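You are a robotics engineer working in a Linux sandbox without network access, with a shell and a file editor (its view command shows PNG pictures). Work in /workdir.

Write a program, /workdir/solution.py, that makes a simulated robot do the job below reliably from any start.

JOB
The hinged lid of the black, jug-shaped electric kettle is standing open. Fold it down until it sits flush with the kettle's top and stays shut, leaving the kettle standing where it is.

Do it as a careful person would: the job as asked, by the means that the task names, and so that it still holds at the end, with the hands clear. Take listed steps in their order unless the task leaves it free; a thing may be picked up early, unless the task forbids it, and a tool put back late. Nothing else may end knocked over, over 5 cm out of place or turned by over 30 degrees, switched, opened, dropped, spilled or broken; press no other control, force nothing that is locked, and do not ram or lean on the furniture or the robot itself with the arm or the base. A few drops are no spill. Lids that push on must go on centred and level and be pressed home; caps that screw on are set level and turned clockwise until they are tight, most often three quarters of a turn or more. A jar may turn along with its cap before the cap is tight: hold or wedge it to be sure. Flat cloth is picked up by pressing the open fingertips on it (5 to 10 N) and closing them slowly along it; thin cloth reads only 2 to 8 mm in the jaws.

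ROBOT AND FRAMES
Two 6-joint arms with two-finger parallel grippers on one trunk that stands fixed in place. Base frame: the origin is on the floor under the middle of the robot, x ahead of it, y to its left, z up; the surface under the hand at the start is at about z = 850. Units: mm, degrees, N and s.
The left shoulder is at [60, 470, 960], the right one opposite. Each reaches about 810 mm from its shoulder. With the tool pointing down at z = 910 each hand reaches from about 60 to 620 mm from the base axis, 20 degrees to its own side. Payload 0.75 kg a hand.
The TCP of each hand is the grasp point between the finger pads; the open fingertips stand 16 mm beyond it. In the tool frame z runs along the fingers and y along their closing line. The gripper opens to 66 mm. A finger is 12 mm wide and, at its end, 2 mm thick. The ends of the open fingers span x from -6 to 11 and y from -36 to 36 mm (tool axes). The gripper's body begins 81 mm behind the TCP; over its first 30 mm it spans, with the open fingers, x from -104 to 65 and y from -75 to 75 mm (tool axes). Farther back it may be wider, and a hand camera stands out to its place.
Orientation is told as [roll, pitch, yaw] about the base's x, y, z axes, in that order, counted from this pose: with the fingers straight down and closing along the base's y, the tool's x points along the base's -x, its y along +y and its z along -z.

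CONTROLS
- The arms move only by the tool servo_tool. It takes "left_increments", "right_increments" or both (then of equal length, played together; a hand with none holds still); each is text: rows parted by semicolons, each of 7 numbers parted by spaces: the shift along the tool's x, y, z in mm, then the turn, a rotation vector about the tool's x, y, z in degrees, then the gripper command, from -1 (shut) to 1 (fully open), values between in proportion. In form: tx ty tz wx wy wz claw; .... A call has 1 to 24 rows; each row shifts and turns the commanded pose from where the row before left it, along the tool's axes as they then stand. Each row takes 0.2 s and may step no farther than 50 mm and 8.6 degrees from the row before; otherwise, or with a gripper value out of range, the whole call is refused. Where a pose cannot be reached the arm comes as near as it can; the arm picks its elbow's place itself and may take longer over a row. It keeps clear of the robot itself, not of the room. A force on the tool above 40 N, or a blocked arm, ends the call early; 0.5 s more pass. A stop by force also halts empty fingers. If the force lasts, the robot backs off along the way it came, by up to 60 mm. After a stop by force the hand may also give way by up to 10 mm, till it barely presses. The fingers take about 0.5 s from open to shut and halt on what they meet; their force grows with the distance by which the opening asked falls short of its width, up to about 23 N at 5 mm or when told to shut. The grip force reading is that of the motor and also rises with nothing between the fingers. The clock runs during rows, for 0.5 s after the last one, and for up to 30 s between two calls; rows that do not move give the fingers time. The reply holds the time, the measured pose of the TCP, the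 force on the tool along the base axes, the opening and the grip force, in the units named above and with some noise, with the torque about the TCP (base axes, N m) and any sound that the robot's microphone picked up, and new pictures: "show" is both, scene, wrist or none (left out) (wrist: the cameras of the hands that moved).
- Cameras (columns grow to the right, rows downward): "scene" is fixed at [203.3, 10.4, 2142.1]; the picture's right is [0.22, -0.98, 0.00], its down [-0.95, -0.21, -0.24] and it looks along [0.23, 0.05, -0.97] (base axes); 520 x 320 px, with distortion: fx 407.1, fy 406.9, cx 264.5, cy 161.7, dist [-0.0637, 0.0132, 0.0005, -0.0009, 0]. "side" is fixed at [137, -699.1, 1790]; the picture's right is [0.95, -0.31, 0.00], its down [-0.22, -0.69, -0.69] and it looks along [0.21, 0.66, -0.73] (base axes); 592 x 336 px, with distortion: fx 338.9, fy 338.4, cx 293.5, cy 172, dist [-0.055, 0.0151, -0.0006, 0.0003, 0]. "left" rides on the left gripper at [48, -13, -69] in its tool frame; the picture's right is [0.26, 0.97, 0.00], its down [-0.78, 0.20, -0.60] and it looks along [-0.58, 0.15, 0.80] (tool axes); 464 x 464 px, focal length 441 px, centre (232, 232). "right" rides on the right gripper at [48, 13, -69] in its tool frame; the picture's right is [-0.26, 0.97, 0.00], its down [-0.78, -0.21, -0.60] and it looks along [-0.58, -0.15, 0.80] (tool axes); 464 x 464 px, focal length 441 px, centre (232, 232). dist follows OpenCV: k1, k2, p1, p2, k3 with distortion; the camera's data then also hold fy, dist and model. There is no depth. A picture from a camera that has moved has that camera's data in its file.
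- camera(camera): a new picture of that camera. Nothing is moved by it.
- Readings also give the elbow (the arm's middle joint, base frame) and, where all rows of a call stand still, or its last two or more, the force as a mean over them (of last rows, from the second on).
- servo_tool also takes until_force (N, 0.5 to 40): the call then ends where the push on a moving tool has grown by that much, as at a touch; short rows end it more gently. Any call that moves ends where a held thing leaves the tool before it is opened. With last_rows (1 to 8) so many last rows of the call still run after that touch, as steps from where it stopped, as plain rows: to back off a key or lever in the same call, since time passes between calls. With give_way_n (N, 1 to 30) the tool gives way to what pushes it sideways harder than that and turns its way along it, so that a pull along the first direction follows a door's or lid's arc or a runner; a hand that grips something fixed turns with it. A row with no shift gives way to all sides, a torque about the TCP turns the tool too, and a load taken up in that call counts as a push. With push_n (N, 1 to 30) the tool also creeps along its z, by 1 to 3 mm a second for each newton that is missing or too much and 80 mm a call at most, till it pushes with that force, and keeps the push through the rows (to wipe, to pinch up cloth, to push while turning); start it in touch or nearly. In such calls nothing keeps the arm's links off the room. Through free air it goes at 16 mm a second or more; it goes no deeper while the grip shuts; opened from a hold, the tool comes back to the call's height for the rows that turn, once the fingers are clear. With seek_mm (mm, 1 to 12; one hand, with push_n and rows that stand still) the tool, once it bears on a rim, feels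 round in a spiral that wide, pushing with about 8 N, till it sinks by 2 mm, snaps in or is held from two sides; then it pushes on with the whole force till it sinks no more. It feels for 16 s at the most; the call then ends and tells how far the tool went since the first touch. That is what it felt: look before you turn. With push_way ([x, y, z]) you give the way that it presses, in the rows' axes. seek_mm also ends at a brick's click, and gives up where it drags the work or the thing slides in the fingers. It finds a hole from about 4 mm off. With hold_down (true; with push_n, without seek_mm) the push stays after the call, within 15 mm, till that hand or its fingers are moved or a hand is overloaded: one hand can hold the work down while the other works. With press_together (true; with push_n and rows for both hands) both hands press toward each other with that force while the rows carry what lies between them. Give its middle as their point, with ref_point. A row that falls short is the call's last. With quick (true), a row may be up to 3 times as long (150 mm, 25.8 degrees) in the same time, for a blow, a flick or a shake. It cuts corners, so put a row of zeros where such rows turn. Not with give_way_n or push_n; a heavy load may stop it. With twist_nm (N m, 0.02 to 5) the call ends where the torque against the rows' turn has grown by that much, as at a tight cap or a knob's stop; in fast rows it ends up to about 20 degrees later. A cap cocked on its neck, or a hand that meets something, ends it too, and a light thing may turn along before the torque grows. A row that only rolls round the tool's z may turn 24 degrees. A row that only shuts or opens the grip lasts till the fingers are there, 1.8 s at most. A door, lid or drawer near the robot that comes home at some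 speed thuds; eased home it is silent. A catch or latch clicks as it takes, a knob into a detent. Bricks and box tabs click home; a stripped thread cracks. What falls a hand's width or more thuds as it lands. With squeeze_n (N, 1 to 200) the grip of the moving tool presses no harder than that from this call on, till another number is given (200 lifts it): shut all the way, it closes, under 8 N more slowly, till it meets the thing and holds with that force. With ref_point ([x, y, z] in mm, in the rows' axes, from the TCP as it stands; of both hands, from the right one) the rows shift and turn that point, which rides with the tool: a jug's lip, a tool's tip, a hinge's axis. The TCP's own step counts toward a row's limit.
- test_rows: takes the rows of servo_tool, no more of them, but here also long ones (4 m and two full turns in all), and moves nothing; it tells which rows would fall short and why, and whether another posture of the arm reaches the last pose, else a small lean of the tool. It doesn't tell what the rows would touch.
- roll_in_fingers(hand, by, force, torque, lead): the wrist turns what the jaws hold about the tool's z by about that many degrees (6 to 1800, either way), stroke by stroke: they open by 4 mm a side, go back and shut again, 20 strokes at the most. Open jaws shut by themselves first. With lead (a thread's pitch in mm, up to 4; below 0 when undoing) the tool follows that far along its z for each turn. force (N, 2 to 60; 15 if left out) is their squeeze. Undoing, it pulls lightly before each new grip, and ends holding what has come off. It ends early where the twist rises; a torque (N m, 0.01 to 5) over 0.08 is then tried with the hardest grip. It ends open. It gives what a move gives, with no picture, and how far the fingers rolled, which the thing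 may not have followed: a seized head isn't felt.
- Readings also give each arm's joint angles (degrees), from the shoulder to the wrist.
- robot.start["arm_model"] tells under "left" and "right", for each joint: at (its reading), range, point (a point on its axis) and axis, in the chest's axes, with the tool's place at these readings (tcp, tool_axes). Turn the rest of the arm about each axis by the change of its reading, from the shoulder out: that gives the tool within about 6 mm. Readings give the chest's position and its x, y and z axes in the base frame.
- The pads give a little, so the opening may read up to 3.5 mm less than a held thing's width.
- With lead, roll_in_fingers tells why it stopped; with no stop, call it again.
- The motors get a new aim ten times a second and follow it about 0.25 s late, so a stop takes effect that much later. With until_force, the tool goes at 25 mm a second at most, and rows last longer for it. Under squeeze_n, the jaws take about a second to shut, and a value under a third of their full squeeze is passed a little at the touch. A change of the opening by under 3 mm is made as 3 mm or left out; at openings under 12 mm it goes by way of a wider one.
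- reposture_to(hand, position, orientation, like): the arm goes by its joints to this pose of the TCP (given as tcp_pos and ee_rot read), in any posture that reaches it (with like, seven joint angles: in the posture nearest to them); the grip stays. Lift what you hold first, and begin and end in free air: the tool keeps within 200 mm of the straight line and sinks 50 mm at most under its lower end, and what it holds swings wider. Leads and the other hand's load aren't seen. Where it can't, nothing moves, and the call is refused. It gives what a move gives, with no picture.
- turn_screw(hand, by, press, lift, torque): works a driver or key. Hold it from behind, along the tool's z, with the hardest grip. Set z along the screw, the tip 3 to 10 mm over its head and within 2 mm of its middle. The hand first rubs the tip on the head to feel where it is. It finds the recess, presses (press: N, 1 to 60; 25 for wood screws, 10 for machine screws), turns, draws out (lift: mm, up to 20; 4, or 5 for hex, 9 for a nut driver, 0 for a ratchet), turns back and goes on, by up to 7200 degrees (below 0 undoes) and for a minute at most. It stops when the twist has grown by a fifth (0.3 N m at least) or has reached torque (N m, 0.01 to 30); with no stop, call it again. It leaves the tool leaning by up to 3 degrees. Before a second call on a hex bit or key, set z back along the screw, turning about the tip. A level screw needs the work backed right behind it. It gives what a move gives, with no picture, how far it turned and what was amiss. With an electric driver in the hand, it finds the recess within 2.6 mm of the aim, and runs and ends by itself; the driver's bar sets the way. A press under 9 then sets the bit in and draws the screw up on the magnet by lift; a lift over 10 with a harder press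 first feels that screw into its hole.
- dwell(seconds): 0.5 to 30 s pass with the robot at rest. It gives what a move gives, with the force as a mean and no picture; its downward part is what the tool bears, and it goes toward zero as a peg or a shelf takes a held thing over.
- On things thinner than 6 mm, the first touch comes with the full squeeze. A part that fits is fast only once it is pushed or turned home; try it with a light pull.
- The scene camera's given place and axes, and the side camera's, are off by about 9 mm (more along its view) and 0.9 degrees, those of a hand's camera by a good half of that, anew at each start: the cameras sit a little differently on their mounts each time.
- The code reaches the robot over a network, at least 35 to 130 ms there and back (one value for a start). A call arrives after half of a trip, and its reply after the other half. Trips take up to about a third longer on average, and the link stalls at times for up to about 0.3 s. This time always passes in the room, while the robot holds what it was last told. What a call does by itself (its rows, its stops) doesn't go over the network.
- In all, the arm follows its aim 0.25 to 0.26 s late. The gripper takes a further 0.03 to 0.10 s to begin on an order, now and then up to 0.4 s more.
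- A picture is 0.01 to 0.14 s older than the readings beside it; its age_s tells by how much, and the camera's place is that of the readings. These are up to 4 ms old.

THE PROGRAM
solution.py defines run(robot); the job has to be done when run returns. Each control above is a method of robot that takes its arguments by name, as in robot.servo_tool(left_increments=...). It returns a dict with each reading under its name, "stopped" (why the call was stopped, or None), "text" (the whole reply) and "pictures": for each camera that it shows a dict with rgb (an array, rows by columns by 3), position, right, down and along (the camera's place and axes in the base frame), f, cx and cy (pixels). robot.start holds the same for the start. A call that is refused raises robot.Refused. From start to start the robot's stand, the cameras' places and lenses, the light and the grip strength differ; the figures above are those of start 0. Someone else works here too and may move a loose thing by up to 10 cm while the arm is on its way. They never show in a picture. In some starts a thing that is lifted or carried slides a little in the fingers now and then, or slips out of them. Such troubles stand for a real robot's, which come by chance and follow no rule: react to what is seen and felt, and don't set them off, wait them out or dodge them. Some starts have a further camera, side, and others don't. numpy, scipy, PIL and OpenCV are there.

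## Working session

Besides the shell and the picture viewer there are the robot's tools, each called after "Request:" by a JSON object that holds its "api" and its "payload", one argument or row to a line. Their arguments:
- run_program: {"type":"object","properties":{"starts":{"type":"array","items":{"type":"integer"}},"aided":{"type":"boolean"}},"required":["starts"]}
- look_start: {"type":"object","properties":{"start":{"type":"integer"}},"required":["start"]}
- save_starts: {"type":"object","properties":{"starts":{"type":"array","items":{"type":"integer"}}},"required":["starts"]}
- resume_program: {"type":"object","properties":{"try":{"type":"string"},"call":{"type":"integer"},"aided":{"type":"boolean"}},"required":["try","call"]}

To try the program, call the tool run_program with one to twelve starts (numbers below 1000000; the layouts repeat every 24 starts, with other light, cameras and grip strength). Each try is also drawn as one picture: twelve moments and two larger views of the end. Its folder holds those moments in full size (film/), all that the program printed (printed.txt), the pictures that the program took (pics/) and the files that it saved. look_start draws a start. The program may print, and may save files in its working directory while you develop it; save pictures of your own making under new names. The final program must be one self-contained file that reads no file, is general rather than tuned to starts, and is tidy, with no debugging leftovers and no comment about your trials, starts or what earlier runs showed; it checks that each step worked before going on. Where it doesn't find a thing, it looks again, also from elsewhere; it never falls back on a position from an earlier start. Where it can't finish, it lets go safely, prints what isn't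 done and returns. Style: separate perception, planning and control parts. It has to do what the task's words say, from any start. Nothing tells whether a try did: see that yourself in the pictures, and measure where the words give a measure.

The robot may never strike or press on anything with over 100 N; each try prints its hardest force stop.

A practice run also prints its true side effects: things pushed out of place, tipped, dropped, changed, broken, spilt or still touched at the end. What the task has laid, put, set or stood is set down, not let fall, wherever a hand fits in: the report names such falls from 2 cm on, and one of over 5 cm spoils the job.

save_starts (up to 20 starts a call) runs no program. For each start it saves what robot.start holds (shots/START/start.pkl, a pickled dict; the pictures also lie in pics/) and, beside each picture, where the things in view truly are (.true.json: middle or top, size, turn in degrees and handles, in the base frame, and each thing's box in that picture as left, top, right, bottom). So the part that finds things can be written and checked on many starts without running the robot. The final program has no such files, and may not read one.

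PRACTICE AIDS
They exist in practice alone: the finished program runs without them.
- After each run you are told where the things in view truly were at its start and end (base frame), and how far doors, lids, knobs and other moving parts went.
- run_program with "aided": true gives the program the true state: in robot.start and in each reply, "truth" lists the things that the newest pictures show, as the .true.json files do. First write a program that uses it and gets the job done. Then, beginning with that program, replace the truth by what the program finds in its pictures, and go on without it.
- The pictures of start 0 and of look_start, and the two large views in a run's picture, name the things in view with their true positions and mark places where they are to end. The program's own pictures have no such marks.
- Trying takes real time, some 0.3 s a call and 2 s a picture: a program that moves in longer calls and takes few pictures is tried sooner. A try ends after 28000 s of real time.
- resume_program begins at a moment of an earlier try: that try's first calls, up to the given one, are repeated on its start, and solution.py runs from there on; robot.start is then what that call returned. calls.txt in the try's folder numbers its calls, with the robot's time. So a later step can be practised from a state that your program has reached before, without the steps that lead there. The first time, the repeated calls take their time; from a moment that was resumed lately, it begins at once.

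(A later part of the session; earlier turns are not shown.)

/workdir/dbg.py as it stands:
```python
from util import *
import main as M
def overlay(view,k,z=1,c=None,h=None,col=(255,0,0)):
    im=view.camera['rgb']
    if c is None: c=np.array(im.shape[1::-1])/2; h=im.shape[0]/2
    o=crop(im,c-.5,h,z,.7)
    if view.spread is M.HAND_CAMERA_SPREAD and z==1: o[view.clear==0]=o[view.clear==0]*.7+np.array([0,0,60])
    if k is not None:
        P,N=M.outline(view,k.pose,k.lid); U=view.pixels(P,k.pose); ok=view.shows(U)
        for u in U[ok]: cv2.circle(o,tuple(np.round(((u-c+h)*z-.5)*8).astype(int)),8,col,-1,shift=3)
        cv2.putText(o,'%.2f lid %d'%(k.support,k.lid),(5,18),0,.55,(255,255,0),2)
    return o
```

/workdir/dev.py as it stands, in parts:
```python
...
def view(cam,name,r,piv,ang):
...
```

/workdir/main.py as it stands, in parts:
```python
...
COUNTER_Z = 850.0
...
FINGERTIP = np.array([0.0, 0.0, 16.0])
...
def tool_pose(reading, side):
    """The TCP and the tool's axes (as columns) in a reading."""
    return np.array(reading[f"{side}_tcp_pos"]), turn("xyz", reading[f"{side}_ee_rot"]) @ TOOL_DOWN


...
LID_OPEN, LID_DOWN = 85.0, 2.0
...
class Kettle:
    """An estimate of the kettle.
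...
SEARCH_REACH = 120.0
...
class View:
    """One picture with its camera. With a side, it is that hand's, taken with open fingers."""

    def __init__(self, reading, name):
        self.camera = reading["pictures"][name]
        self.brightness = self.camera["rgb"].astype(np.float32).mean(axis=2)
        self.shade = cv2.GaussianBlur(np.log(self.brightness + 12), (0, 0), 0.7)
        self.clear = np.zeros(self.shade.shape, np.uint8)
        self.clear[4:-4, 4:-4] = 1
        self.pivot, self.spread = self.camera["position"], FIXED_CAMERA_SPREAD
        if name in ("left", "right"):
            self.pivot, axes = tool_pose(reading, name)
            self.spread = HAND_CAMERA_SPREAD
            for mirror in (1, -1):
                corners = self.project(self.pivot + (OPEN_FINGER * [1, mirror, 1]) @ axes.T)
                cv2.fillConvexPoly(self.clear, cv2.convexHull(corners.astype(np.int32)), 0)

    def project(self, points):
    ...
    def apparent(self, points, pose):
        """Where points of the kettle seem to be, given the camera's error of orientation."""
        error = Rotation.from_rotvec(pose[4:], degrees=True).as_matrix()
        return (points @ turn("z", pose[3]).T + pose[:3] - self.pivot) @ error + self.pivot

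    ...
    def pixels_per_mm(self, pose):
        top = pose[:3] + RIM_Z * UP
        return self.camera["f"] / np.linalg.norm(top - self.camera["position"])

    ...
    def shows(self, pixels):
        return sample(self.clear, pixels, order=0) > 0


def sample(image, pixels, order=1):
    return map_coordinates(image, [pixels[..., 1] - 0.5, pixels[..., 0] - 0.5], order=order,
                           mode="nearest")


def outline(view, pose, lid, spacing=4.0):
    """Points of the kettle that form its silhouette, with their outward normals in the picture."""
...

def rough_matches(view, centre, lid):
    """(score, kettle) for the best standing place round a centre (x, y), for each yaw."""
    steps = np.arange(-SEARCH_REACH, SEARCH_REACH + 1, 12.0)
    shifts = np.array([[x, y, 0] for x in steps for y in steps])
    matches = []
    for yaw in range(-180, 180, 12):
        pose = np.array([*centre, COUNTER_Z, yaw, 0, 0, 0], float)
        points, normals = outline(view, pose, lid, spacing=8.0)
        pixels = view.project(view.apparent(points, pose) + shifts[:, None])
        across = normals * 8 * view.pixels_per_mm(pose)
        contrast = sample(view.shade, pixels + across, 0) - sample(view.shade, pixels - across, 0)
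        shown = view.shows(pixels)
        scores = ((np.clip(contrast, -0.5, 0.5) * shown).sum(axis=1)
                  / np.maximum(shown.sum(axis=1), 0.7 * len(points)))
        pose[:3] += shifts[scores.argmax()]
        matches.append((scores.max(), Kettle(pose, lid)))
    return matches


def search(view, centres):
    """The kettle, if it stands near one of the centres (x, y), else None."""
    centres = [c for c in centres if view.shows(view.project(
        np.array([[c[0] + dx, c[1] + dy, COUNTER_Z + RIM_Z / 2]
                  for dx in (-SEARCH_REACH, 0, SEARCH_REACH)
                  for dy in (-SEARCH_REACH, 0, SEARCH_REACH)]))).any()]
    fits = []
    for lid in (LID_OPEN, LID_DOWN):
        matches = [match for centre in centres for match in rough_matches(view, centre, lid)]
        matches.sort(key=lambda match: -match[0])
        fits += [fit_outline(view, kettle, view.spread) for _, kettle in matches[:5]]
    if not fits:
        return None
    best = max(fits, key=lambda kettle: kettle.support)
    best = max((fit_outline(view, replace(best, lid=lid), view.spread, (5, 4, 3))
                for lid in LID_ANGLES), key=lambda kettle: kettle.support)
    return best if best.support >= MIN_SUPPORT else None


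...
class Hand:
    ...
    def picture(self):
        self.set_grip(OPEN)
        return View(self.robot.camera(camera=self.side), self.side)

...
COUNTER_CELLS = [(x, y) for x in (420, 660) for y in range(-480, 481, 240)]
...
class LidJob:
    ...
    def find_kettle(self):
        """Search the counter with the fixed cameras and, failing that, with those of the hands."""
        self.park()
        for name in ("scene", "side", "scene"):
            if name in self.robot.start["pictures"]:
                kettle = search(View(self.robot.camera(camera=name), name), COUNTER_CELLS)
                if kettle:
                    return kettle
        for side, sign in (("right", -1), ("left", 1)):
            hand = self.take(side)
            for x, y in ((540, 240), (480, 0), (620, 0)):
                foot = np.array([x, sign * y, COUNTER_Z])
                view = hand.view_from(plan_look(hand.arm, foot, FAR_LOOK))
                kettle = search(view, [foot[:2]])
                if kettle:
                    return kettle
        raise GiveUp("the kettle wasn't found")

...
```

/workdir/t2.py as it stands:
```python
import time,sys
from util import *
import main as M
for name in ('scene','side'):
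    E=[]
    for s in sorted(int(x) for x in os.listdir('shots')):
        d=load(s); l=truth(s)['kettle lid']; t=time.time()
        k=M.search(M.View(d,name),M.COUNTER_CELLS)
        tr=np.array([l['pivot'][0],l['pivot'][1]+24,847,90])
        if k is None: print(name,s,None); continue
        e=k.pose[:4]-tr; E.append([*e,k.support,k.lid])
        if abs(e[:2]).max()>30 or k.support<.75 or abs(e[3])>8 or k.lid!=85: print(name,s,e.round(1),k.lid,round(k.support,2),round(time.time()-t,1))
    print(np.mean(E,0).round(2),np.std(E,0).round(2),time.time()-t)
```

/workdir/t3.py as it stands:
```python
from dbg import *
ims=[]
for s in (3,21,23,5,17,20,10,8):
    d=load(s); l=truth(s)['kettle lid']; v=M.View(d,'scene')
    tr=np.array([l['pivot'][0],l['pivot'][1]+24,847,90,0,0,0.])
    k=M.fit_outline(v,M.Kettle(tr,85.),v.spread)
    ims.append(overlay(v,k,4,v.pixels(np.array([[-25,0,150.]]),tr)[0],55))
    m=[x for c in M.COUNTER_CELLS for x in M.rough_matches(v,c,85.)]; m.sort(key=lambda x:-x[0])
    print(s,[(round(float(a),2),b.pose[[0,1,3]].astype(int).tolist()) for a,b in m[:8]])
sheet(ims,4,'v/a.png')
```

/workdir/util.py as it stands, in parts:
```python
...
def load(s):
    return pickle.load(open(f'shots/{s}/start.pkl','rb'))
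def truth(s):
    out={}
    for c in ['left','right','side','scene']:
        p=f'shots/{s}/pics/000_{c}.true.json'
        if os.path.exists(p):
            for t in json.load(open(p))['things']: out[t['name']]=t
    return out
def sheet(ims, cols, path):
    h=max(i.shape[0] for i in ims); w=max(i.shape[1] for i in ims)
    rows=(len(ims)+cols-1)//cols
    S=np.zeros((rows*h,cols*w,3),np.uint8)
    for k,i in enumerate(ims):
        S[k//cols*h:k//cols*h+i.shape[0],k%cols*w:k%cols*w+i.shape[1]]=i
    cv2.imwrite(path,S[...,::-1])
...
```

```bash
cd /workdir && python - <<'E'
s=open('main.py').read()
old=s[s.index('def rough_matches'):s.index('def search(')]
new='''def rough_matches(view, centre, lid):
    """(score, kettle) for the best standing place round a centre (x, y), for each yaw.

    Dark lines are thickened first, so that a thin rim counts although the places lie far apart.
    """
    steps = np.arange(-SEARCH_REACH, SEARCH_REACH + 1, 12.0)
    shifts = np.array([[x, y, 0] for x in steps for y in steps])
    pose = np.array([*centre, COUNTER_Z, 0, 0, 0, 0], float)
    scale = view.pixels_per_mm(pose)
    size = 2 * round(5 * scale) + 1
    shade = cv2.erode(view.shade, cv2.getStructuringElement(cv2.MORPH_ELLIPSE, (size, size)))
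    matches = []
    for pose[3] in range(-180, 180, 12):
        points, normals = outline(view, pose, lid, spacing=9.0)
        pixels = view.project(view.apparent(points, pose) + shifts[:, None])
        contrast = (sample(shade, pixels + 14 * scale * normals, 0)
                    - sample(shade, pixels - 4 * scale * normals, 0))
        shown = view.shows(pixels)
        scores = ((np.clip(contrast, -0.5, 0.5) * shown).sum(axis=1)
                  / np.maximum(shown.sum(axis=1), 0.7 * len(points)))
        matches.append((scores.max(), Kettle(pose + [*shifts[scores.argmax()], 0, 0, 0, 0], lid)))
    return matches


'''
s=s.replace(old,new)
open('main.py','w').write(s)
E
python t3.py; python t2.py
```

```text
3 [(0.42, [528, 60, 84]), (0.36, [516, 60, 96]), (0.31, [528, 60, -84]), (0.3, [540, 60, 84]), (0.29, [528, 60, -96]), (0.27, [612, 444, 84]), (0.26, [300, -36, 60]), (0.26, [300, -72, -72])]
21 [(0.46, [504, 12, 96]), (0.45, [516, 12, 84]), (0.37, [756, 24, 168]), (0.35, [756, 12, 96]), (0.34, [516, 12, -84]), (0.33, [756, 24, 156]), (0.33, [756, 24, -180]), (0.33, [516, 12, -96])]
23 [(0.41, [528, 0, 84]), (0.4, [516, 0, 96]), (0.3, [528, 0, -84]), (0.29, [528, 0, -96]), (0.28, [648, -336, 60]), (0.28, [540, 12, 84]), (0.27, [528, 0, 108]), (0.26, [312, -108, -72])]
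5 [(0.46, [528, 0, 84]), (0.4, [516, 0, 96]), (0.31, [624, -516, 120]), (0.3, [528, 0, -84]), (0.29, [636, 360, 72]), (0.28, [528, 0, -96]), (0.27, [300, 48, 60]), (0.26, [300, 36, -60])]
17 [(0.37, [516, 0, 84]), (0.36, [516, -12, 96]), (0.28, [300, -24, 60]), (0.28, [516, -12, -84]), (0.27, [756, 12, -36]), (0.26, [768, 24, -24]), (0.26, [300, -144, 60]), (0.25, [300, 48, -60])]
20 [(0.38, [528, -12, 96]), (0.37, [528, -12, 84]), (0.34, [540, -12, 84]), (0.31, [636, 252, 84]), (0.28, [528, -24, -84]), (0.26, [768, -84, -72]), (0.26, [312, -48, 60]), (0.26, [768, 12, -36])]
10 [(0.42, [576, 0, 84]), (0.41, [564, 0, 96]), (0.31, [312, -24, -60]), (0.31, [300, -48, -120]), (0.3, [312, -48, -108]), (0.29, [564, 0, -96]), (0.29, [564, 0, -84]), (0.28, [324, 24, -48])]
8 [(0.41, [516, 0, 84]), (0.38, [516, 0, 96]), (0.31, [516, 0, -84]), (0.29, [516, 0, -96]), (0.26, [516, 0, -72]), (0.26, [516, 0, 108]), (0.26, [636, -516, 60]), (0.26, [756, -72, -72])]
scene 0 [8.3 4.7 1.4 1.2] 2.0 0.81 4.5
scene 1 [ 4.  -3.5  9.3 -0.5] 45.0 0.87 4.7
scene 2 [-2.2 10.3 -8.4  0.5] 45.0 0.88 4.3
scene 3 [ 6.5  9.9  2.7 -0.5] 45.0 0.89 4.6
scene 4 [10.4 -4.9 17.9 -0.3] 65.0 0.91 4.4
scene 5 [ 3.   3.   3.6 -0.9] 45.0 0.92 4.4
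scene 6 [ 4.3  5.2 -4.6 -0.4] 45.0 0.94 4.1
scene 7 [-3.8  2.8 10.3 -0.6] 45.0 0.94 5.0
scene 8 [-5.  -2.6  9.9  0.4] 45.0 0.95 4.8
scene 10 [-3.  -2.5  6.9  0.6] 45.0 0.95 4.4
scene 11 [12.3 16.5 18.4  0.4] 45.0 0.94 3.7
scene 12 [13.2 -0.6 -6.6 -0.1] 45.0 0.95 5.2
scene 13 [ 8.8 12.6  2.   0.3] 2.0 0.69 4.9
scene 14 [ 6.9 -0.   0.5  1.6] 2.0 0.84 4.5
scene 16 [ 1.5 -3.2  1.6  0. ] 45.0 0.91 4.8
scene 17 [-4.7 -3.6  0.9 -0.6] 2.0 0.93 4.5
scene 18 [13.5 -8.3  4.7  0.5] 45.0 0.91 4.3
scene 19 [-3.   7.7 -9.8  0.4] 65.0 0.95 4.1
scene 21 [-10.5  11.2  -1.9   0.2] 45.0 0.91 4.5
scene 23 [ 5.4  0.4 10.5  0.8] 45.0 0.92 4.4
scene 101 [-4.2  4.   9.3 -1.4] 45.0 0.86 4.6
scene 102 [ -6.5  -8.4 -15.2   0.2] 45.0 0.93 4.0
scene 1003 [27.9 11.4  3.3  1.4] 2.0 0.8 4.6
scene 1005 [-5.   2.4  3.   1. ] 2.0 0.73 4.7
scene 50007 [17.8 -3.7 10.5 -0.2] 45.0 0.91 4.5
scene 777778 [18.2 21.8  4.3  0. ] 2.0 0.69 5.5
[ 3.66  1.96  2.46  0.2   0.89 44.34] [ 8.83  7.96  7.58  0.72  0.07 27.  ] 5.53903341293335
side 1 [-3.4 -0.4 -5.9 13.7] 85.0 0.75 4.4
side 4 [  12.8    7.4   -9.6 -214.2] 85.0 0.68 6.0
side 10 [ -0.8 -11.6  -9.8  10. ] 85.0 0.81 4.3
side 12 [11.3 -9.1  7.4 42.5] 2.0 0.81 4.6
side 13 [   7.8  -15.5   -6.1 -152.7] 2.0 0.73 5.8
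side 15 [  12.9  -10.2   -5.7 -145.1] 2.0 0.71 5.2
side 16 [  21.    -8.2  -10.1 -154.2] 2.0 0.71 5.7
side 19 [  -7.2    4.2   -1.5 -138.8] 2.0 0.68 5.6
side 102 [  -2.    -6.3    4.9 -142.1] 2.0 0.75 5.7
[  4.62   4.81  -4.24 -27.33   0.88  69.44] [ 7.81 10.89  5.14 64.15  0.1  32.4 ] 5.595416307449341
```

```bash
cd /workdir && python - <<'E'
from util import *
t=truth(0)
for k in t:
    if 'kettle' in k: print(t[k])
d=pickle.load(open('runs/006_start1/explore.pkl','rb'))
print(type(d), len(d))
x=d[-1] if isinstance(d,list) else d
print(type(x)); 
print(x[0] if isinstance(x,tuple) else list(x.keys()))
E
cat solution.py | head -80; ls runs/006_start1
```

```text
{'name': 'kettle lid', 'centre': [520.0, 33.0, 1092.0], 'handles': [[520.0, 34.0, 1144.0]], 'moves': 'turns', 'axis': [1.0, 0.0, 0.0], 'pivot': [520.0, 25.0, 1059.0], 'now': 84.8, 'shut_open': [0.0, 85.0], 'box': [275, 119, 286, 159]}
{'name': 'kettle cord', 'centre': [592.0, 453.0, 860.0], 'corners': [[723.0, 107.0, 856.0], [540.0, 778.0, 936.0], [540.0, 777.0, 950.0], [697.0, 118.0, 854.0]], 'top_z': 950.0, 'box': [55, 96, 271, 121]}
{'name': 'kettle plug', 'centre': [540.0, 788.0, 980.0], 'size': [34.0, 38.0, 43.0], 'yaw': 0.0, 'tilt': 90, 'foot_top_z': [961.0, 999.0], 'box': [42, 86, 56, 100]}
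<class 'list'> 18
<class 'dict'>
['stopped', 'text', 'time_s', 'left_tcp_pos', 'left_ee_rot', 'left_wrist_force', 'left_moment', 'left_opening', 'left_grasp_force', 'left_joint angles', 'left_elbow', 'right_tcp_pos', 'right_ee_rot', 'right_wrist_force', 'right_moment', 'right_opening', 'right_grasp_force', 'right_joint angles', 'right_elbow', "left joints allow a turn about the tool's z of", 'chest position', 'chest axes', 'truth', 'pictures', 'tag', 'hand', 'cmd']
import numpy as np, pickle
from scipy.spatial.transform import Rotation as Rot
R0=np.diag([-1.,1,-1])
def rot_of(rpy): return Rot.from_euler('xyz',rpy,degrees=True).as_matrix()@R0
def tool(az,lean,roll=0):
    return Rot.from_euler('ZY',[az,-lean],degrees=True).as_matrix()@R0@Rot.from_euler('z',roll,degrees=True).as_matrix()
class Arm:
    def __init__(s,robot,side):
        s.robot=robot; s.side=side; s.take(robot.start); s.grip=1.0
        s.cp=s.p.copy(); s.cR=s.R.copy(); s.log=[]
    def take(s,r):
        s.r=r; s.p=np.array(r[s.side+'_tcp_pos']); s.R=rot_of(r[s.side+'_ee_rot']); s.F=np.array(r[s.side+'_wrist_force'])
    def rows(s,way,mm=35,deg=7):
        p,R=s.cp,s.cR; out=[]
        for q,S in way:
            q=np.array(q,float)
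            w=Rot.from_matrix(R.T@S).as_rotvec()
            n=max(1,int(np.ceil(max(np.linalg.norm(q-p)/mm,np.degrees(np.linalg.norm(w))/deg))))
            d=(q-p)/n
            for i in range(n):
                t=R.T@d; R=R@Rot.from_rotvec(w/n).as_matrix(); p=p+d
                out.append((list(t)+list(np.degrees(w/n))+[s.grip],p,R))
        return out
    def go(s,way,mm=35,deg=7,**kw):
        rows=s.rows(way,mm,deg)
        for i in range(0,len(rows),24):
            c=rows[i:i+24]
            r=s.robot.servo_tool(**{s.side+'_increments':';'.join(' '.join('%.3f'%v for v in x[0]) for x in c)},**kw)
            s.take(r); s.cp,s.cR=c[-1][1],c[-1][2]
            if r['stopped']: break
        lid=[t for t in r.get('truth',[]) if t['name']=='kettle lid'] if isinstance(r.get('truth'),list) else r.get('truth')
        if s.log is None: print(s.side,'cmd',s.cp.round(1),'err',(s.p-s.cp).round(1),'rot',np.degrees(Rot.from_matrix(s.R@s.cR.T).as_rotvec()).round(1),'F',s.F,'stop',r['stopped'],'q',r[s.side+'_joint angles'])
        return r
def thing(r,n='kettle lid'): 
    l=[t for t in r['truth'] if t['name']==n]
    return l[0] if l else None
def run(robot):
    piv=np.array(thing(robot.start)['pivot']); c=piv+[0,25,0]
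    out=[]
    A={h:Arm(robot,h) for h in ('left','right')}
    def way(h):
        d=c-[60,470 if h=='left' else -470,960]; az=np.degrees(np.arctan2(d[1],d[0])); return az,np.array([np.cos(np.radians(az)),np.sin(np.radians(az)),0])
    def go(h,p,R,tag=None,**kw):
        a=A[h]
        if tag: kw['show']='wrist'
        r=a.go([(np.array(p)-R[:,2]*16,R)],**kw); r['tag']=tag; r['hand']=h; r['cmd']=np.array(p); out.append(r)
        return r
    az,u=way('right'); R=tool(az-3,58,0)
    go('right',c-u*300+[0,0,140],tool(az,24),'far')
    go('right',c-u*190+[0,0,110],tool(az,36),'near')
    A['right'].grip=-1
    go('right',piv+[-10,-40,72],R)
    r=go('right',piv+[0,25,68],R,mm=6)
    ang=thing(r) and thing(r)['now']
    go('right',c-u*160+[0,0,120],R)
    A['right'].grip=1
    go('right',c-u*200+[0,0,80],tool(az,35),'after')
    az,u=way('left'); lean=40 if piv[0]<550 else 46; R=tool(az,lean,0)
    go('left',c-u*280+[0,0,140],tool(az,24),'far')
    go('left',c-u*130+[0,0,70],tool(az,33),'near')
    r=go('left',c-u*90+[0,0,50],R,'close')
    ang2=thing(r)['now']; piv2=np.array(thing(r)['pivot'])
    A['left'].grip=-1
    P=piv2+[0,68,0]
    go('left',P+[0,0,40],R)
    r=go('left',P+[0,0,20],R,mm=5)
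    log=[]
    for z in range(5,-100,-5):
        r=go('left',P+[0,0,z],R,mm=5); a=A['left']
        log.append((z,a.F.round(0).tolist(),(a.p+a.R[:,2]*16-piv2).round(0).tolist(),thing(r) and thing(r)['now'],r.get('heard'),r['stopped']))
        if r['stopped'] or r.get('heard'): break
    r=robot.camera(camera='right'); r['tag']='watch'; r['hand']='right'; out.append(r)
    go('left',P+[0,0,50],R,mm=10)
    A['left'].grip=1
    go('left',c-u*90+[0,0,60],R,'check')
    print('lid',ang,ang2,'moved',piv2-piv); print(log[1]); print(log[-1])
    pickle.dump(out,open('explore.pkl','wb'))
calls.txt
explore.pkl
film
film.png
pics
printed.txt
solution.py
```

```bash
cd /workdir && cat > wrap.py <<'E'


# ---- development wrapper ----
import pickle as _pickle
_LOG = []
_STATE = {}
def _lid(r):
    t = [x for x in (r.get('truth') or []) if x['name'] == 'kettle lid']
    return t[0] if t else None
class _Robot:
    def __init__(self, robot):
        self._r = robot; self.start = robot.start; self.Refused = robot.Refused
    def camera(self, **kw):
        r = self._r.camera(**kw); r['kw'] = kw; _LOG.append(r); _STATE['r'] = r
        if _lid(r): _STATE['lid'] = _lid(r)
        return r
    def servo_tool(self, **kw):
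        r = self._r.servo_tool(**kw); r['kw'] = kw; _LOG.append(r)
        side = 'left' if 'left_increments' in kw else 'right'
        tcp, ax = tool_pose(r, side)
        if VERBOSE or r['stopped'] or r.get('heard'):
            print('  %.0fs' % r['time_s'], side, 'rows', kw[side + '_increments'].count(';') + 1, 'tip', (tcp + ax @ FINGERTIP).round(0), 'F', np.round(r[side + '_wrist_force']), r.get('heard') or '', r['stopped'] or '')
        return r
    def __getattr__(self, n): return getattr(self._r, n)
_search, _track, _run = search, track, run
def _show(what, k):
    l = _STATE.get('lid')
    print(what, _STATE['r']['kw']['camera'], None if k is None else (k.pose.round(1).tolist(), k.lid, round(float(k.support), 2)), 'true', l and (l['pivot'], l['now']))
    _STATE['r']['fit'] = None if k is None else (k.pose, k.lid, k.support); _STATE['r']['what'] = what
def search(view, centres):
    k = _search(view, centres); _show('search', k)
    if USE_TRUTH and k is not None:
        k = replace(k, lid=LID_OPEN if _STATE['lid']['now'] > 10 else LID_DOWN)
    return k
def track(view, kettle):
    k = _track(view, kettle); _show('track', k)
    return k
def run(robot):
    try:
        _run(_Robot(robot))
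    finally:
        _pickle.dump(_LOG, open('log.pkl', 'wb'))
E
cat > mk.sh <<'E'
#!/bin/bash
# usage: mk.sh VERBOSE USE_TRUTH [extra.py]
cat main.py wrap.py > solution.py
echo "VERBOSE, USE_TRUTH = $1, $2" >> solution.py
[ -n "$3" ] && cat $3 >> solution.py
python -c "import solution"
E
chmod +x mk.sh; ./mk.sh 1 1
```

```text
(no output)
```

Request:
{"api": "run_program", "payload": {
  "starts": [0],
  "aided": true
}}

```text
start 0: the program crashed; ended at 13 s after 4 calls; force stops 0; side effects: none; picture: runs/007_start0/film.png
truly, at the start (base frame, mm): kettle lid middle [520.0, 33.0, 1092.0], turned to 84.8 degrees (shut 0.0, open 85.0); oven glove middle [411.0, 511.0, 864.0], turned -82.0 degrees; kettle cord middle [592.0, 453.0, 860.0]; kettle plug middle [540.0, 788.0, 980.0], turned 0.0 degrees; hob power key middle [612.0, -515.0, 856.0], slid to -0.0 (shut 0.0, open 2.0); hob minus key middle [612.0, -435.0, 856.0], slid to -0.0 (shut 0.0, open 2.0)
truly, at the end (base frame, mm): kettle lid middle [520.0, 33.0, 1092.0], turned to 84.8 degrees (shut 0.0, open 85.0); kettle switch middle [526.0, -35.0, 1059.0], turned to 0.0 degrees (shut 0.0, open 12.0); oven glove middle [411.0, 511.0, 864.0], turned -82.0 degrees; electric kettle middle [520.0, 23.0, 956.0], turned -90.0 degrees; kettle cord middle [592.0, 453.0, 860.0]; kettle plug middle [540.0, 788.0, 980.0], turned 0.0 degrees
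truly, parts that move: kettle lid turns from 0 (shut) to 85 (open) degrees: 84.8 at the start, 84.8 to 84.8 on the way, 84.8 at the end; hob power key slides from 0 (shut) to 2 (open) mm: -0 at the start, -0 to -0 on the way, -0 at the end; hob minus key slides from 0 (shut) to 2 (open) mm: -0 at the start, -0 to -0 on the way, -0 at the end; kettle switch turns from 0 (shut) to 12 (open) degrees: 0 at the start, 0 to 0 on the way, 0 at the end
search scene ([528.2, 53.6, 848.6, 91.2, -0.0, 0.0, -0.0], 85.0, 0.82) true ([520.0, 25.0, 1059.0], 84.8)
  10s right rows 24 tip [ 401. -128. 1252.] F [-10. -10. -12.]  
  13s right rows 7 tip [ 428.  -42. 1279.] F [-10. -11. -10.]  
Traceback (most recent call last):
  File "solution.py", line 686, in run
    _run(_Robot(robot))
    ~~~~^^^^^^^^^^^^^^^
  File "solution.py", line 642, in run
    job.shut_lid()
    ~~~~~~~~~~~~^^
  File "solution.py", line 617, in shut_lid
    kettle, view = self.inspect(hand, kettle)
                   ~~~~~~~~~~~~^^^^^^^^^^^^^^
  File "solution.py", line 591, in inspect
    view = hand.view_from(plan_look(hand.arm, kettle.pose[:3], distance))
  File "solution.py", line 507, in view_from
    return self.picture()
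           ~~~~~~~~~~~~^^
  File "solution.py", line 502, in picture
    return View(self.robot.camera(camera=self.side), self.side)
  File "solution.py", line 133, in __init__
    self.pivot, axes = tool_pose(reading, name)
                       ~~~~~~~~~^^^^^^^^^^^^^^^
  File "solution.py", line 34, in tool_pose
    return np.array(reading[f"{side}_tcp_pos"]), turn("xyz", reading[f"{side}_ee_rot"]) @ TOOL_DOWN
                    ~~~~~~~^^^^^^^^^^^^^^^^^^^
KeyError: 'right_tcp_pos'
```

```bash
cd /workdir && python - <<'E'
s=open('main.py').read()
s=s.replace('''    """One picture with its camera. With a side, it is that hand's, taken with open fingers."""

    def __init__(self, reading, name):
        self.camera = reading["pictures"][name]
''','''    """One picture. A hand's picture comes with that tool's pose, and shows its open fingers."""

    def __init__(self, camera, tool=None):
        self.camera = camera
''')
s=s.replace('''        if name in ("left", "right"):
            self.pivot, axes = tool_pose(reading, name)
''','''        if tool:
            self.pivot, axes = tool
''')
s=s.replace('''        return View(self.robot.camera(camera=self.side), self.side)''','''        camera = self.robot.camera(camera=self.side)["pictures"][self.side]
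        return View(camera, tool_pose(self.reading, self.side))''')
s=s.replace('''                kettle = search(View(self.robot.camera(camera=name), name), COUNTER_CELLS)''','''                view = View(self.robot.camera(camera=name)["pictures"][name])
                kettle = search(view, COUNTER_CELLS)''')
open('main.py','w').write(s)
s=open('wrap.py').read()
s=s.replace('''r['kw'] = kw; _LOG.append(r); _STATE['r'] = r
''','''r['kw'] = kw; _LOG.append(r); _STATE['r'] = r
        r['tool'] = _STATE.get(kw['camera'])
''').replace('''        tcp, ax = tool_pose(r, side)
''','''        tcp, ax = _STATE[side] = tool_pose(r, side)
''')
open('wrap.py','w').write(s)
E
sed -i "s/M.View(d,name)/M.View(d['pictures'][name])/" t2.py; sed -i "s/M.View(d,'scene')/M.View(d['pictures']['scene'])/" t3.py
./mk.sh 1 1
```

```text
(no output)
```

Request:
{"api": "run_program", "payload": {
  "starts": [0],
  "aided": true
}}

```text
start 0: the program ran to its end; ended at 356 s after 166 calls; force stops 0; side effects: none; picture: runs/008_start0/film.png
truly, at the start (base frame, mm): kettle lid middle [520.0, 33.0, 1092.0], turned to 84.8 degrees (shut 0.0, open 85.0); oven glove middle [411.0, 511.0, 864.0], turned -82.0 degrees; kettle cord middle [592.0, 453.0, 860.0]; kettle plug middle [540.0, 788.0, 980.0], turned 0.0 degrees; hob power key middle [612.0, -515.0, 856.0], slid to -0.0 (shut 0.0, open 2.0); hob minus key middle [612.0, -435.0, 856.0], slid to -0.0 (shut 0.0, open 2.0)
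truly, at the end (base frame, mm): kettle lid middle [520.0, 58.0, 1055.0], turned to 2.7 degrees (shut 0.0, open 85.0); oven glove middle [411.0, 511.0, 864.0], turned -82.0 degrees; kettle cord middle [592.0, 453.0, 860.0]; kettle plug middle [540.0, 788.0, 980.0], turned 0.0 degrees; hob power key middle [612.0, -515.0, 856.0], slid to -0.0 (shut 0.0, open 2.0); hob minus key middle [612.0, -435.0, 856.0], slid to -0.0 (shut 0.0, open 2.0)
truly, parts that move: kettle lid turns from 0 (shut) to 85 (open) degrees: 84.8 at the start, 2.7 to 84.8 on the way, 2.7 at the end; hob power key slides from 0 (shut) to 2 (open) mm: -0 at the start, -0 to -0 on the way, -0 at the end; hob minus key slides from 0 (shut) to 2 (open) mm: -0 at the start, -0 to -0 on the way, -0 at the end; kettle switch turns from 0 (shut) to 12 (open) degrees: 0 at the start, 0 to 0 on the way, 0 at the end; rice cooker lid catch turns from 0 (shut) to 22 (open) degrees: -0 at the start, -0 to -0 on the way, -0 at the end; left ring key slides from 0 (shut) to 2 (open) mm: -0 at the start, -0 to -0 on the way, -0 at the end; hob plus key slides from 0 (shut) to 2 (open) mm: -0 at the start, -0 to -0 on the way, -0 at the end
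p [ 429.  119. 1273.] F [ 2. -0. -8.]  
  290s left rows 24 tip [ 328.  409. 1165.] F [11. -3. 10.]  
  291s left rows 5 tip [ 303.  468. 1146.] F [ 2. -1.  6.]  
search scene ([527.9, 54.0, 849.9, 91.1, -0.0, 0.0, -0.0], 2.0, 0.82) true ([520.0, 25.0, 1059.0], 2.7)
  302s left rows 24 tip [ 399.  196. 1257.] F [ -9.   8. -13.]  
  304s left rows 6 tip [ 419.  138. 1281.] F [ -9.  10. -11.]  
search left ([529.6, 42.3, 855.9, 89.2, 3.8, -2.6, -0.4], 2.0, 0.75) true ([520.0, 25.0, 1059.0], 2.7)
  306s left rows 5 tip [ 467.   90. 1202.] F [ 2. -1.  8.]  
search left None true ([520.0, 25.0, 1059.0], 2.7)
  309s left rows 5 tip [ 431.  119. 1270.] F [ 2. -0. -9.]  
search left ([530.6, 43.7, 855.1, 89.6, 3.9, -2.8, -0.4], 2.0, 0.75) true ([520.0, 25.0, 1059.0], 2.7)
  312s left rows 5 tip [ 467.   90. 1199.] F [ 1. -1.  7.]  
search left None true ([520.0, 25.0, 1059.0], 2.7)
  314s left rows 5 tip [ 432.  119. 1270.] F [ 1. -1. -9.]  
search left ([530.9, 43.3, 855.1, 89.4, 3.9, -2.8, -0.5], 2.0, 0.73) true ([520.0, 25.0, 1059.0], 2.7)
  316s left rows 1 tip [ 432.  120. 1271.] F [ 2. -3. -7.]  
  322s left rows 24 tip [ 327.  407. 1165.] F [12. -5. 10.]  
  323s left rows 5 tip [ 302.  470. 1149.] F [ 0. -0.  5.]  
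search scene ([528.0, 54.0, 849.6, 91.1, -0.0, 0.0, -0.0], 2.0, 0.82) true ([520.0, 25.0, 1059.0], 2.7)
  334s left rows 24 tip [ 398.  196. 1257.] F [ -8.   8. -11.]  
  335s left rows 6 tip [ 418.  137. 1282.] F [-8.  8. -7.]  
search left ([529.3, 42.2, 855.5, 89.2, 3.8, -2.6, -0.4], 2.0, 0.75) true ([520.0, 25.0, 1059.0], 2.7)
  338s left rows 5 tip [ 466.   91. 1198.] F [ 1. -0.  7.]  
search left None true ([520.0, 25.0, 1059.0], 2.7)
  341s left rows 5 tip [ 431.  119. 1271.] F [  1.   1. -10.]  
search left ([529.9, 44.2, 855.3, 89.5, 4.0, -2.7, -0.4], 2.0, 0.76) true ([520.0, 25.0, 1059.0], 2.7)
  343s left rows 5 tip [ 465.   91. 1200.] F [ 1. -2.  8.]  
search left None true ([520.0, 25.0, 1059.0], 2.7)
  346s left rows 5 tip [ 428.  119. 1269.] F [ 1. -4. -7.]  
search left ([529.9, 43.4, 855.2, 89.4, 3.9, -2.7, -0.5], 2.0, 0.77) true ([520.0, 25.0, 1059.0], 2.7)
  348s left rows 1 tip [ 428.  119. 1270.] F [ 2. -4. -5.]  
  354s left rows 24 tip [ 328.  407. 1165.] F [13. -4. 10.]  
  355s left rows 5 tip [ 304.  469. 1146.] F [ 3. -1.  7.]  
search scene ([528.0, 54.0, 849.9, 91.1, -0.0, 0.0, -0.0], 2.0, 0.82) true ([520.0, 25.0, 1059.0], 2.7)
Not done: the kettle's lid isn't known to be shut, as it couldn't be folded and pressed.
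```

```bash
cd /workdir && head -40 runs/008_start0/printed.txt; cat >> dbg.py <<'E'
def views(run):
    L=pickle.load(open(f'runs/{run}/log.pkl','rb'))
    out=[]
    for r in L:
        if 'camera' in r['kw']:
            n=r['kw']['camera']; v=M.View(r['pictures'][n],r.get('tool'))
            t=[x for x in (r.get('truth') or []) if x['name']=='kettle lid']
            v.name=n; v.truth=t[0] if t else None; v.what=r.get('what'); v.fit=M.Kettle(*r['fit']) if r.get('fit') else None; v.tool=r.get('tool'); v.r=r
            out.append(v)
    return out
E
python - <<'E'
from dbg import *
V=[v for v in views('008_start0') if v.name!='scene'][:8]
sheet([overlay(v,v.fit) for v in V],4,'v/a.png')
E
```

```text
search scene ([528.2, 53.6, 848.6, 91.2, -0.0, 0.0, -0.0], 85.0, 0.82) true ([520.0, 25.0, 1059.0], 84.8)
  11s right rows 24 tip [ 402. -130. 1252.] F [-10. -10. -12.]  
  13s right rows 7 tip [ 428.  -42. 1279.] F [-11. -13. -13.]  
search right ([522.9, 40.6, 854.9, 90.5, -7.9, -7.4, 0.5], 85.0, 0.74) true ([520.0, 25.0, 1059.0], 84.8)
  15s right rows 4 tip [ 461.  -14. 1198.] F [2. 1. 7.]  
search right ([527.8, 35.0, 855.2, 88.1, -8.2, -7.2, 0.2], 85.0, 0.68) true ([520.0, 25.0, 1059.0], 84.8)
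  18s right rows 4 tip [ 461.  -13. 1196.] F [-2. -1.  4.]  
  21s right rows 9 tip [ 524.  -22. 1124.] F [1. 3. 7.]  
  25s right rows 18 tip [ 529.   59. 1102.] F [-13. -18.  -4.]  
  27s right rows 5 tip [ 530.   60. 1171.] F [-18. -20. -10.]  
  28s right rows 4 tip [ 473.  -11. 1175.] F [15. 17.  5.]  
  30s right rows 4 tip [ 475.  -13. 1176.] F [13. 13.  3.]  
search right ([529.2, 38.2, 855.8, 87.3, -7.4, -7.0, 0.1], 2.0, 0.75) true ([520.0, 25.0, 1059.0], 2.7)
  32s right rows 1 tip [ 474.  -13. 1176.] F [12. 12.  1.]  
  38s right rows 24 tip [ 339. -378. 1150.] F [11.  4.  7.]  
  40s right rows 6 tip [ 304. -469. 1142.] F [5. 2. 3.]  
  46s left rows 24 tip [ 398.  184. 1263.] F [-10.   8. -12.]  
  48s left rows 6 tip [ 420.  126. 1288.] F [-10.  10. -13.]  
search left ([531.1, 41.9, 855.0, 89.3, 3.7, -2.8, -0.4], 2.0, 0.74) true ([520.0, 25.0, 1059.0], 2.7)
  50s left rows 5 tip [ 466.   89. 1201.] F [ 1. -2.  8.]  
search left None true ([520.0, 25.0, 1059.0], 2.7)
  53s left rows 5 tip [ 428.  119. 1272.] F [  2.  -0. -10.]  
search left ([529.1, 43.8, 855.4, 89.6, 3.8, -2.5, -0.4], 2.0, 0.76) true ([520.0, 25.0, 1059.0], 2.7)
  56s left rows 5 tip [ 463.   94. 1203.] F [-1. -1.  8.]  
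search left None true ([520.0, 25.0, 1059.0], 2.7)
  58s left rows 5 tip [ 427.  121. 1273.] F [  2.   1. -10.]  
search left ([530.1, 42.5, 855.3, 89.4, 3.7, -2.7, -0.4], 2.0, 0.74) true ([520.0, 25.0, 1059.0], 2.7)
  60s left rows 1 tip [ 427.  121. 1274.] F [ 3. -1. -9.]  
  66s left rows 24 tip [ 326.  409. 1166.] F [10. -4. 10.]  
  68s left rows 5 tip [ 301.  469. 1144.] F [ 3. -1.  6.]  
search scene ([528.3, 54.0, 849.1, 91.1, -0.0, 0.0, -0.0], 2.0, 0.81) true ([520.0, 25.0, 1059.0], 2.7)
  78s left rows 24 tip [ 396.  195. 1257.] F [-11.   7. -12.]  
  80s left rows 6 tip [ 419.  138. 1281.] F [-10.  10. -12.]  
search left ([530.3, 42.5, 856.0, 89.4, 3.8, -2.7, -0.4], 2.0, 0.78) true ([520.0, 25.0, 1059.0], 2.7)
  82s left rows 5 tip [ 466.   92. 1201.] F [ 2. -0.  8.]  
search left None true ([520.0, 25.0, 1059.0], 2.7)
  85s left rows 5 tip [ 430.  120. 1273.] F [  1.   0. -10.]  
search left ([527.9, 45.8, 855.8, 89.7, 4.2, -2.4, -0.4], 2.0, 0.73) true ([520.0, 25.0, 1059.0], 2.7)
  88s left rows 5 tip [ 463.   94. 1203.] F [-1. -2.  8.]  
search left None true ([520.0, 25.0, 1059.0], 2.7)
```

View /workdir/v/a.png

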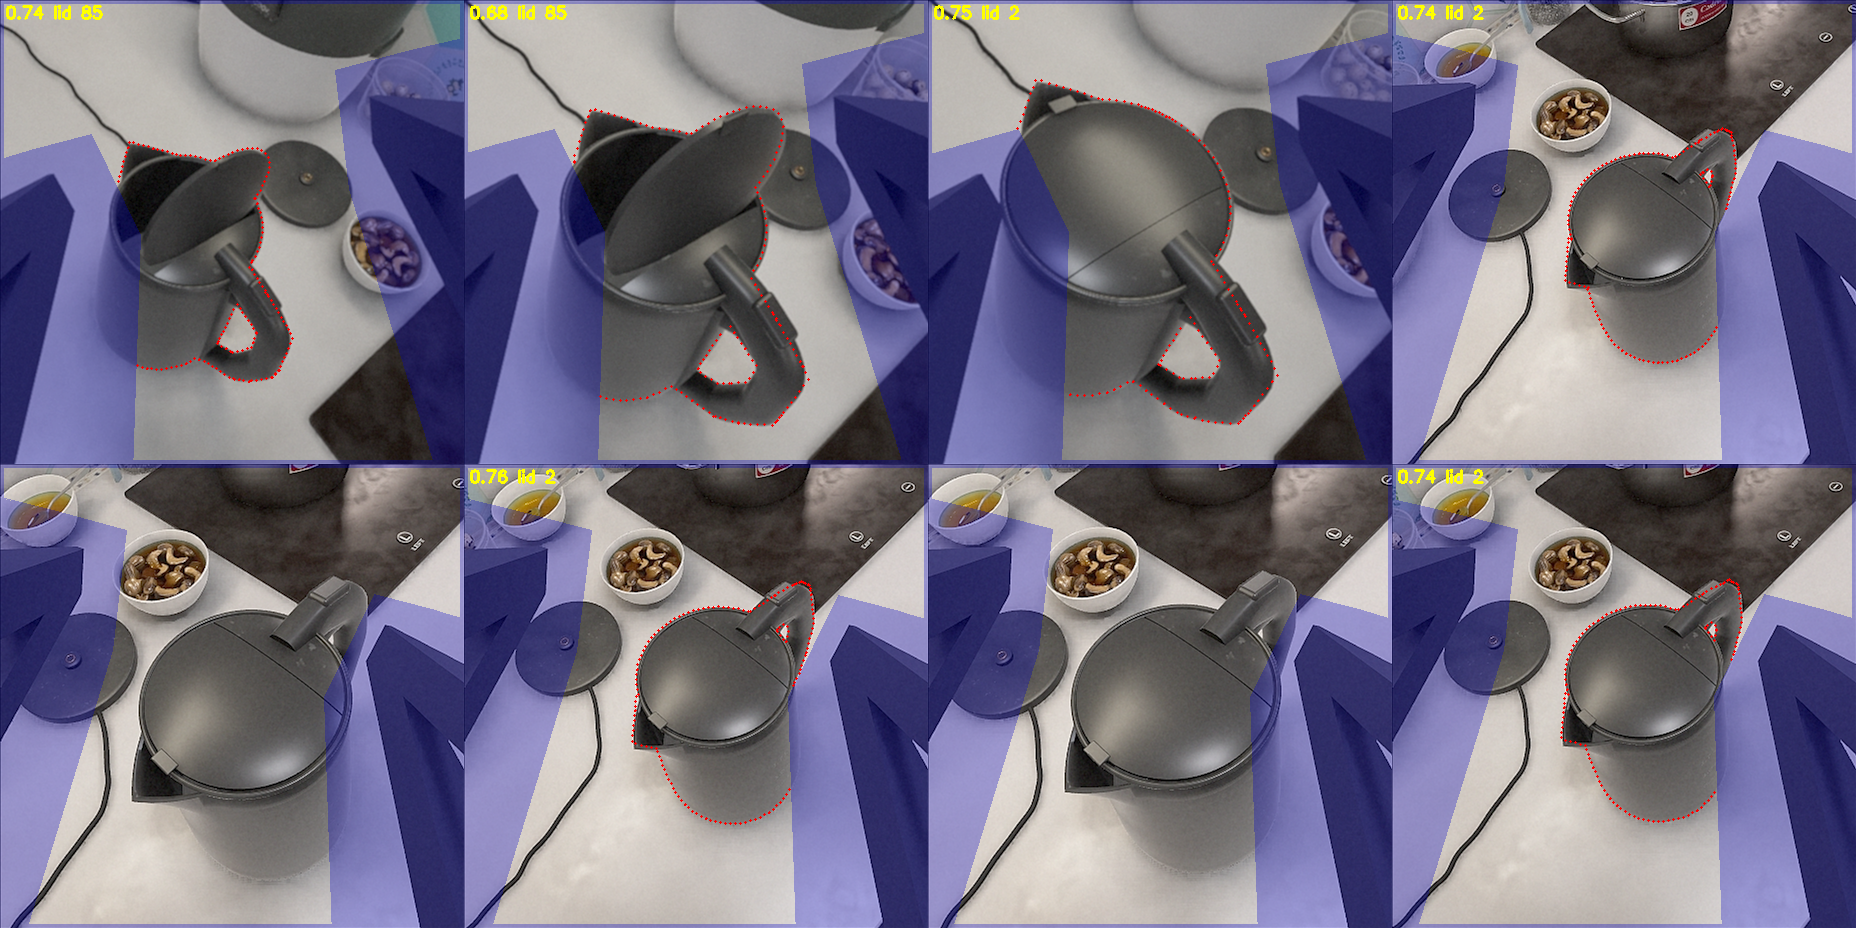

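```bash
cd /workdir && python - <<'E'
s=open('wrap.py').read()
s=s.replace('''    if USE_TRUTH and k is not None:
''','''    if USE_TRUTH == 2:
        return _true()
    if USE_TRUTH and k is not None:
''').replace('''_show('track', k)
''','''_show('track', k)
    if USE_TRUTH == 2:
        return _true()
''').replace('''def search(view''','''def _true():
    l = _STATE['lid']
    return Kettle(np.array([l['pivot'][0], l['pivot'][1] + 24, 847, 90, 0, 0, 0.]), LID_OPEN if l['now'] > 10 else LID_DOWN, 1.0)
def search(view''')
open('wrap.py','w').write(s)
E
./mk.sh 1 2
```

```text
(no output)
```

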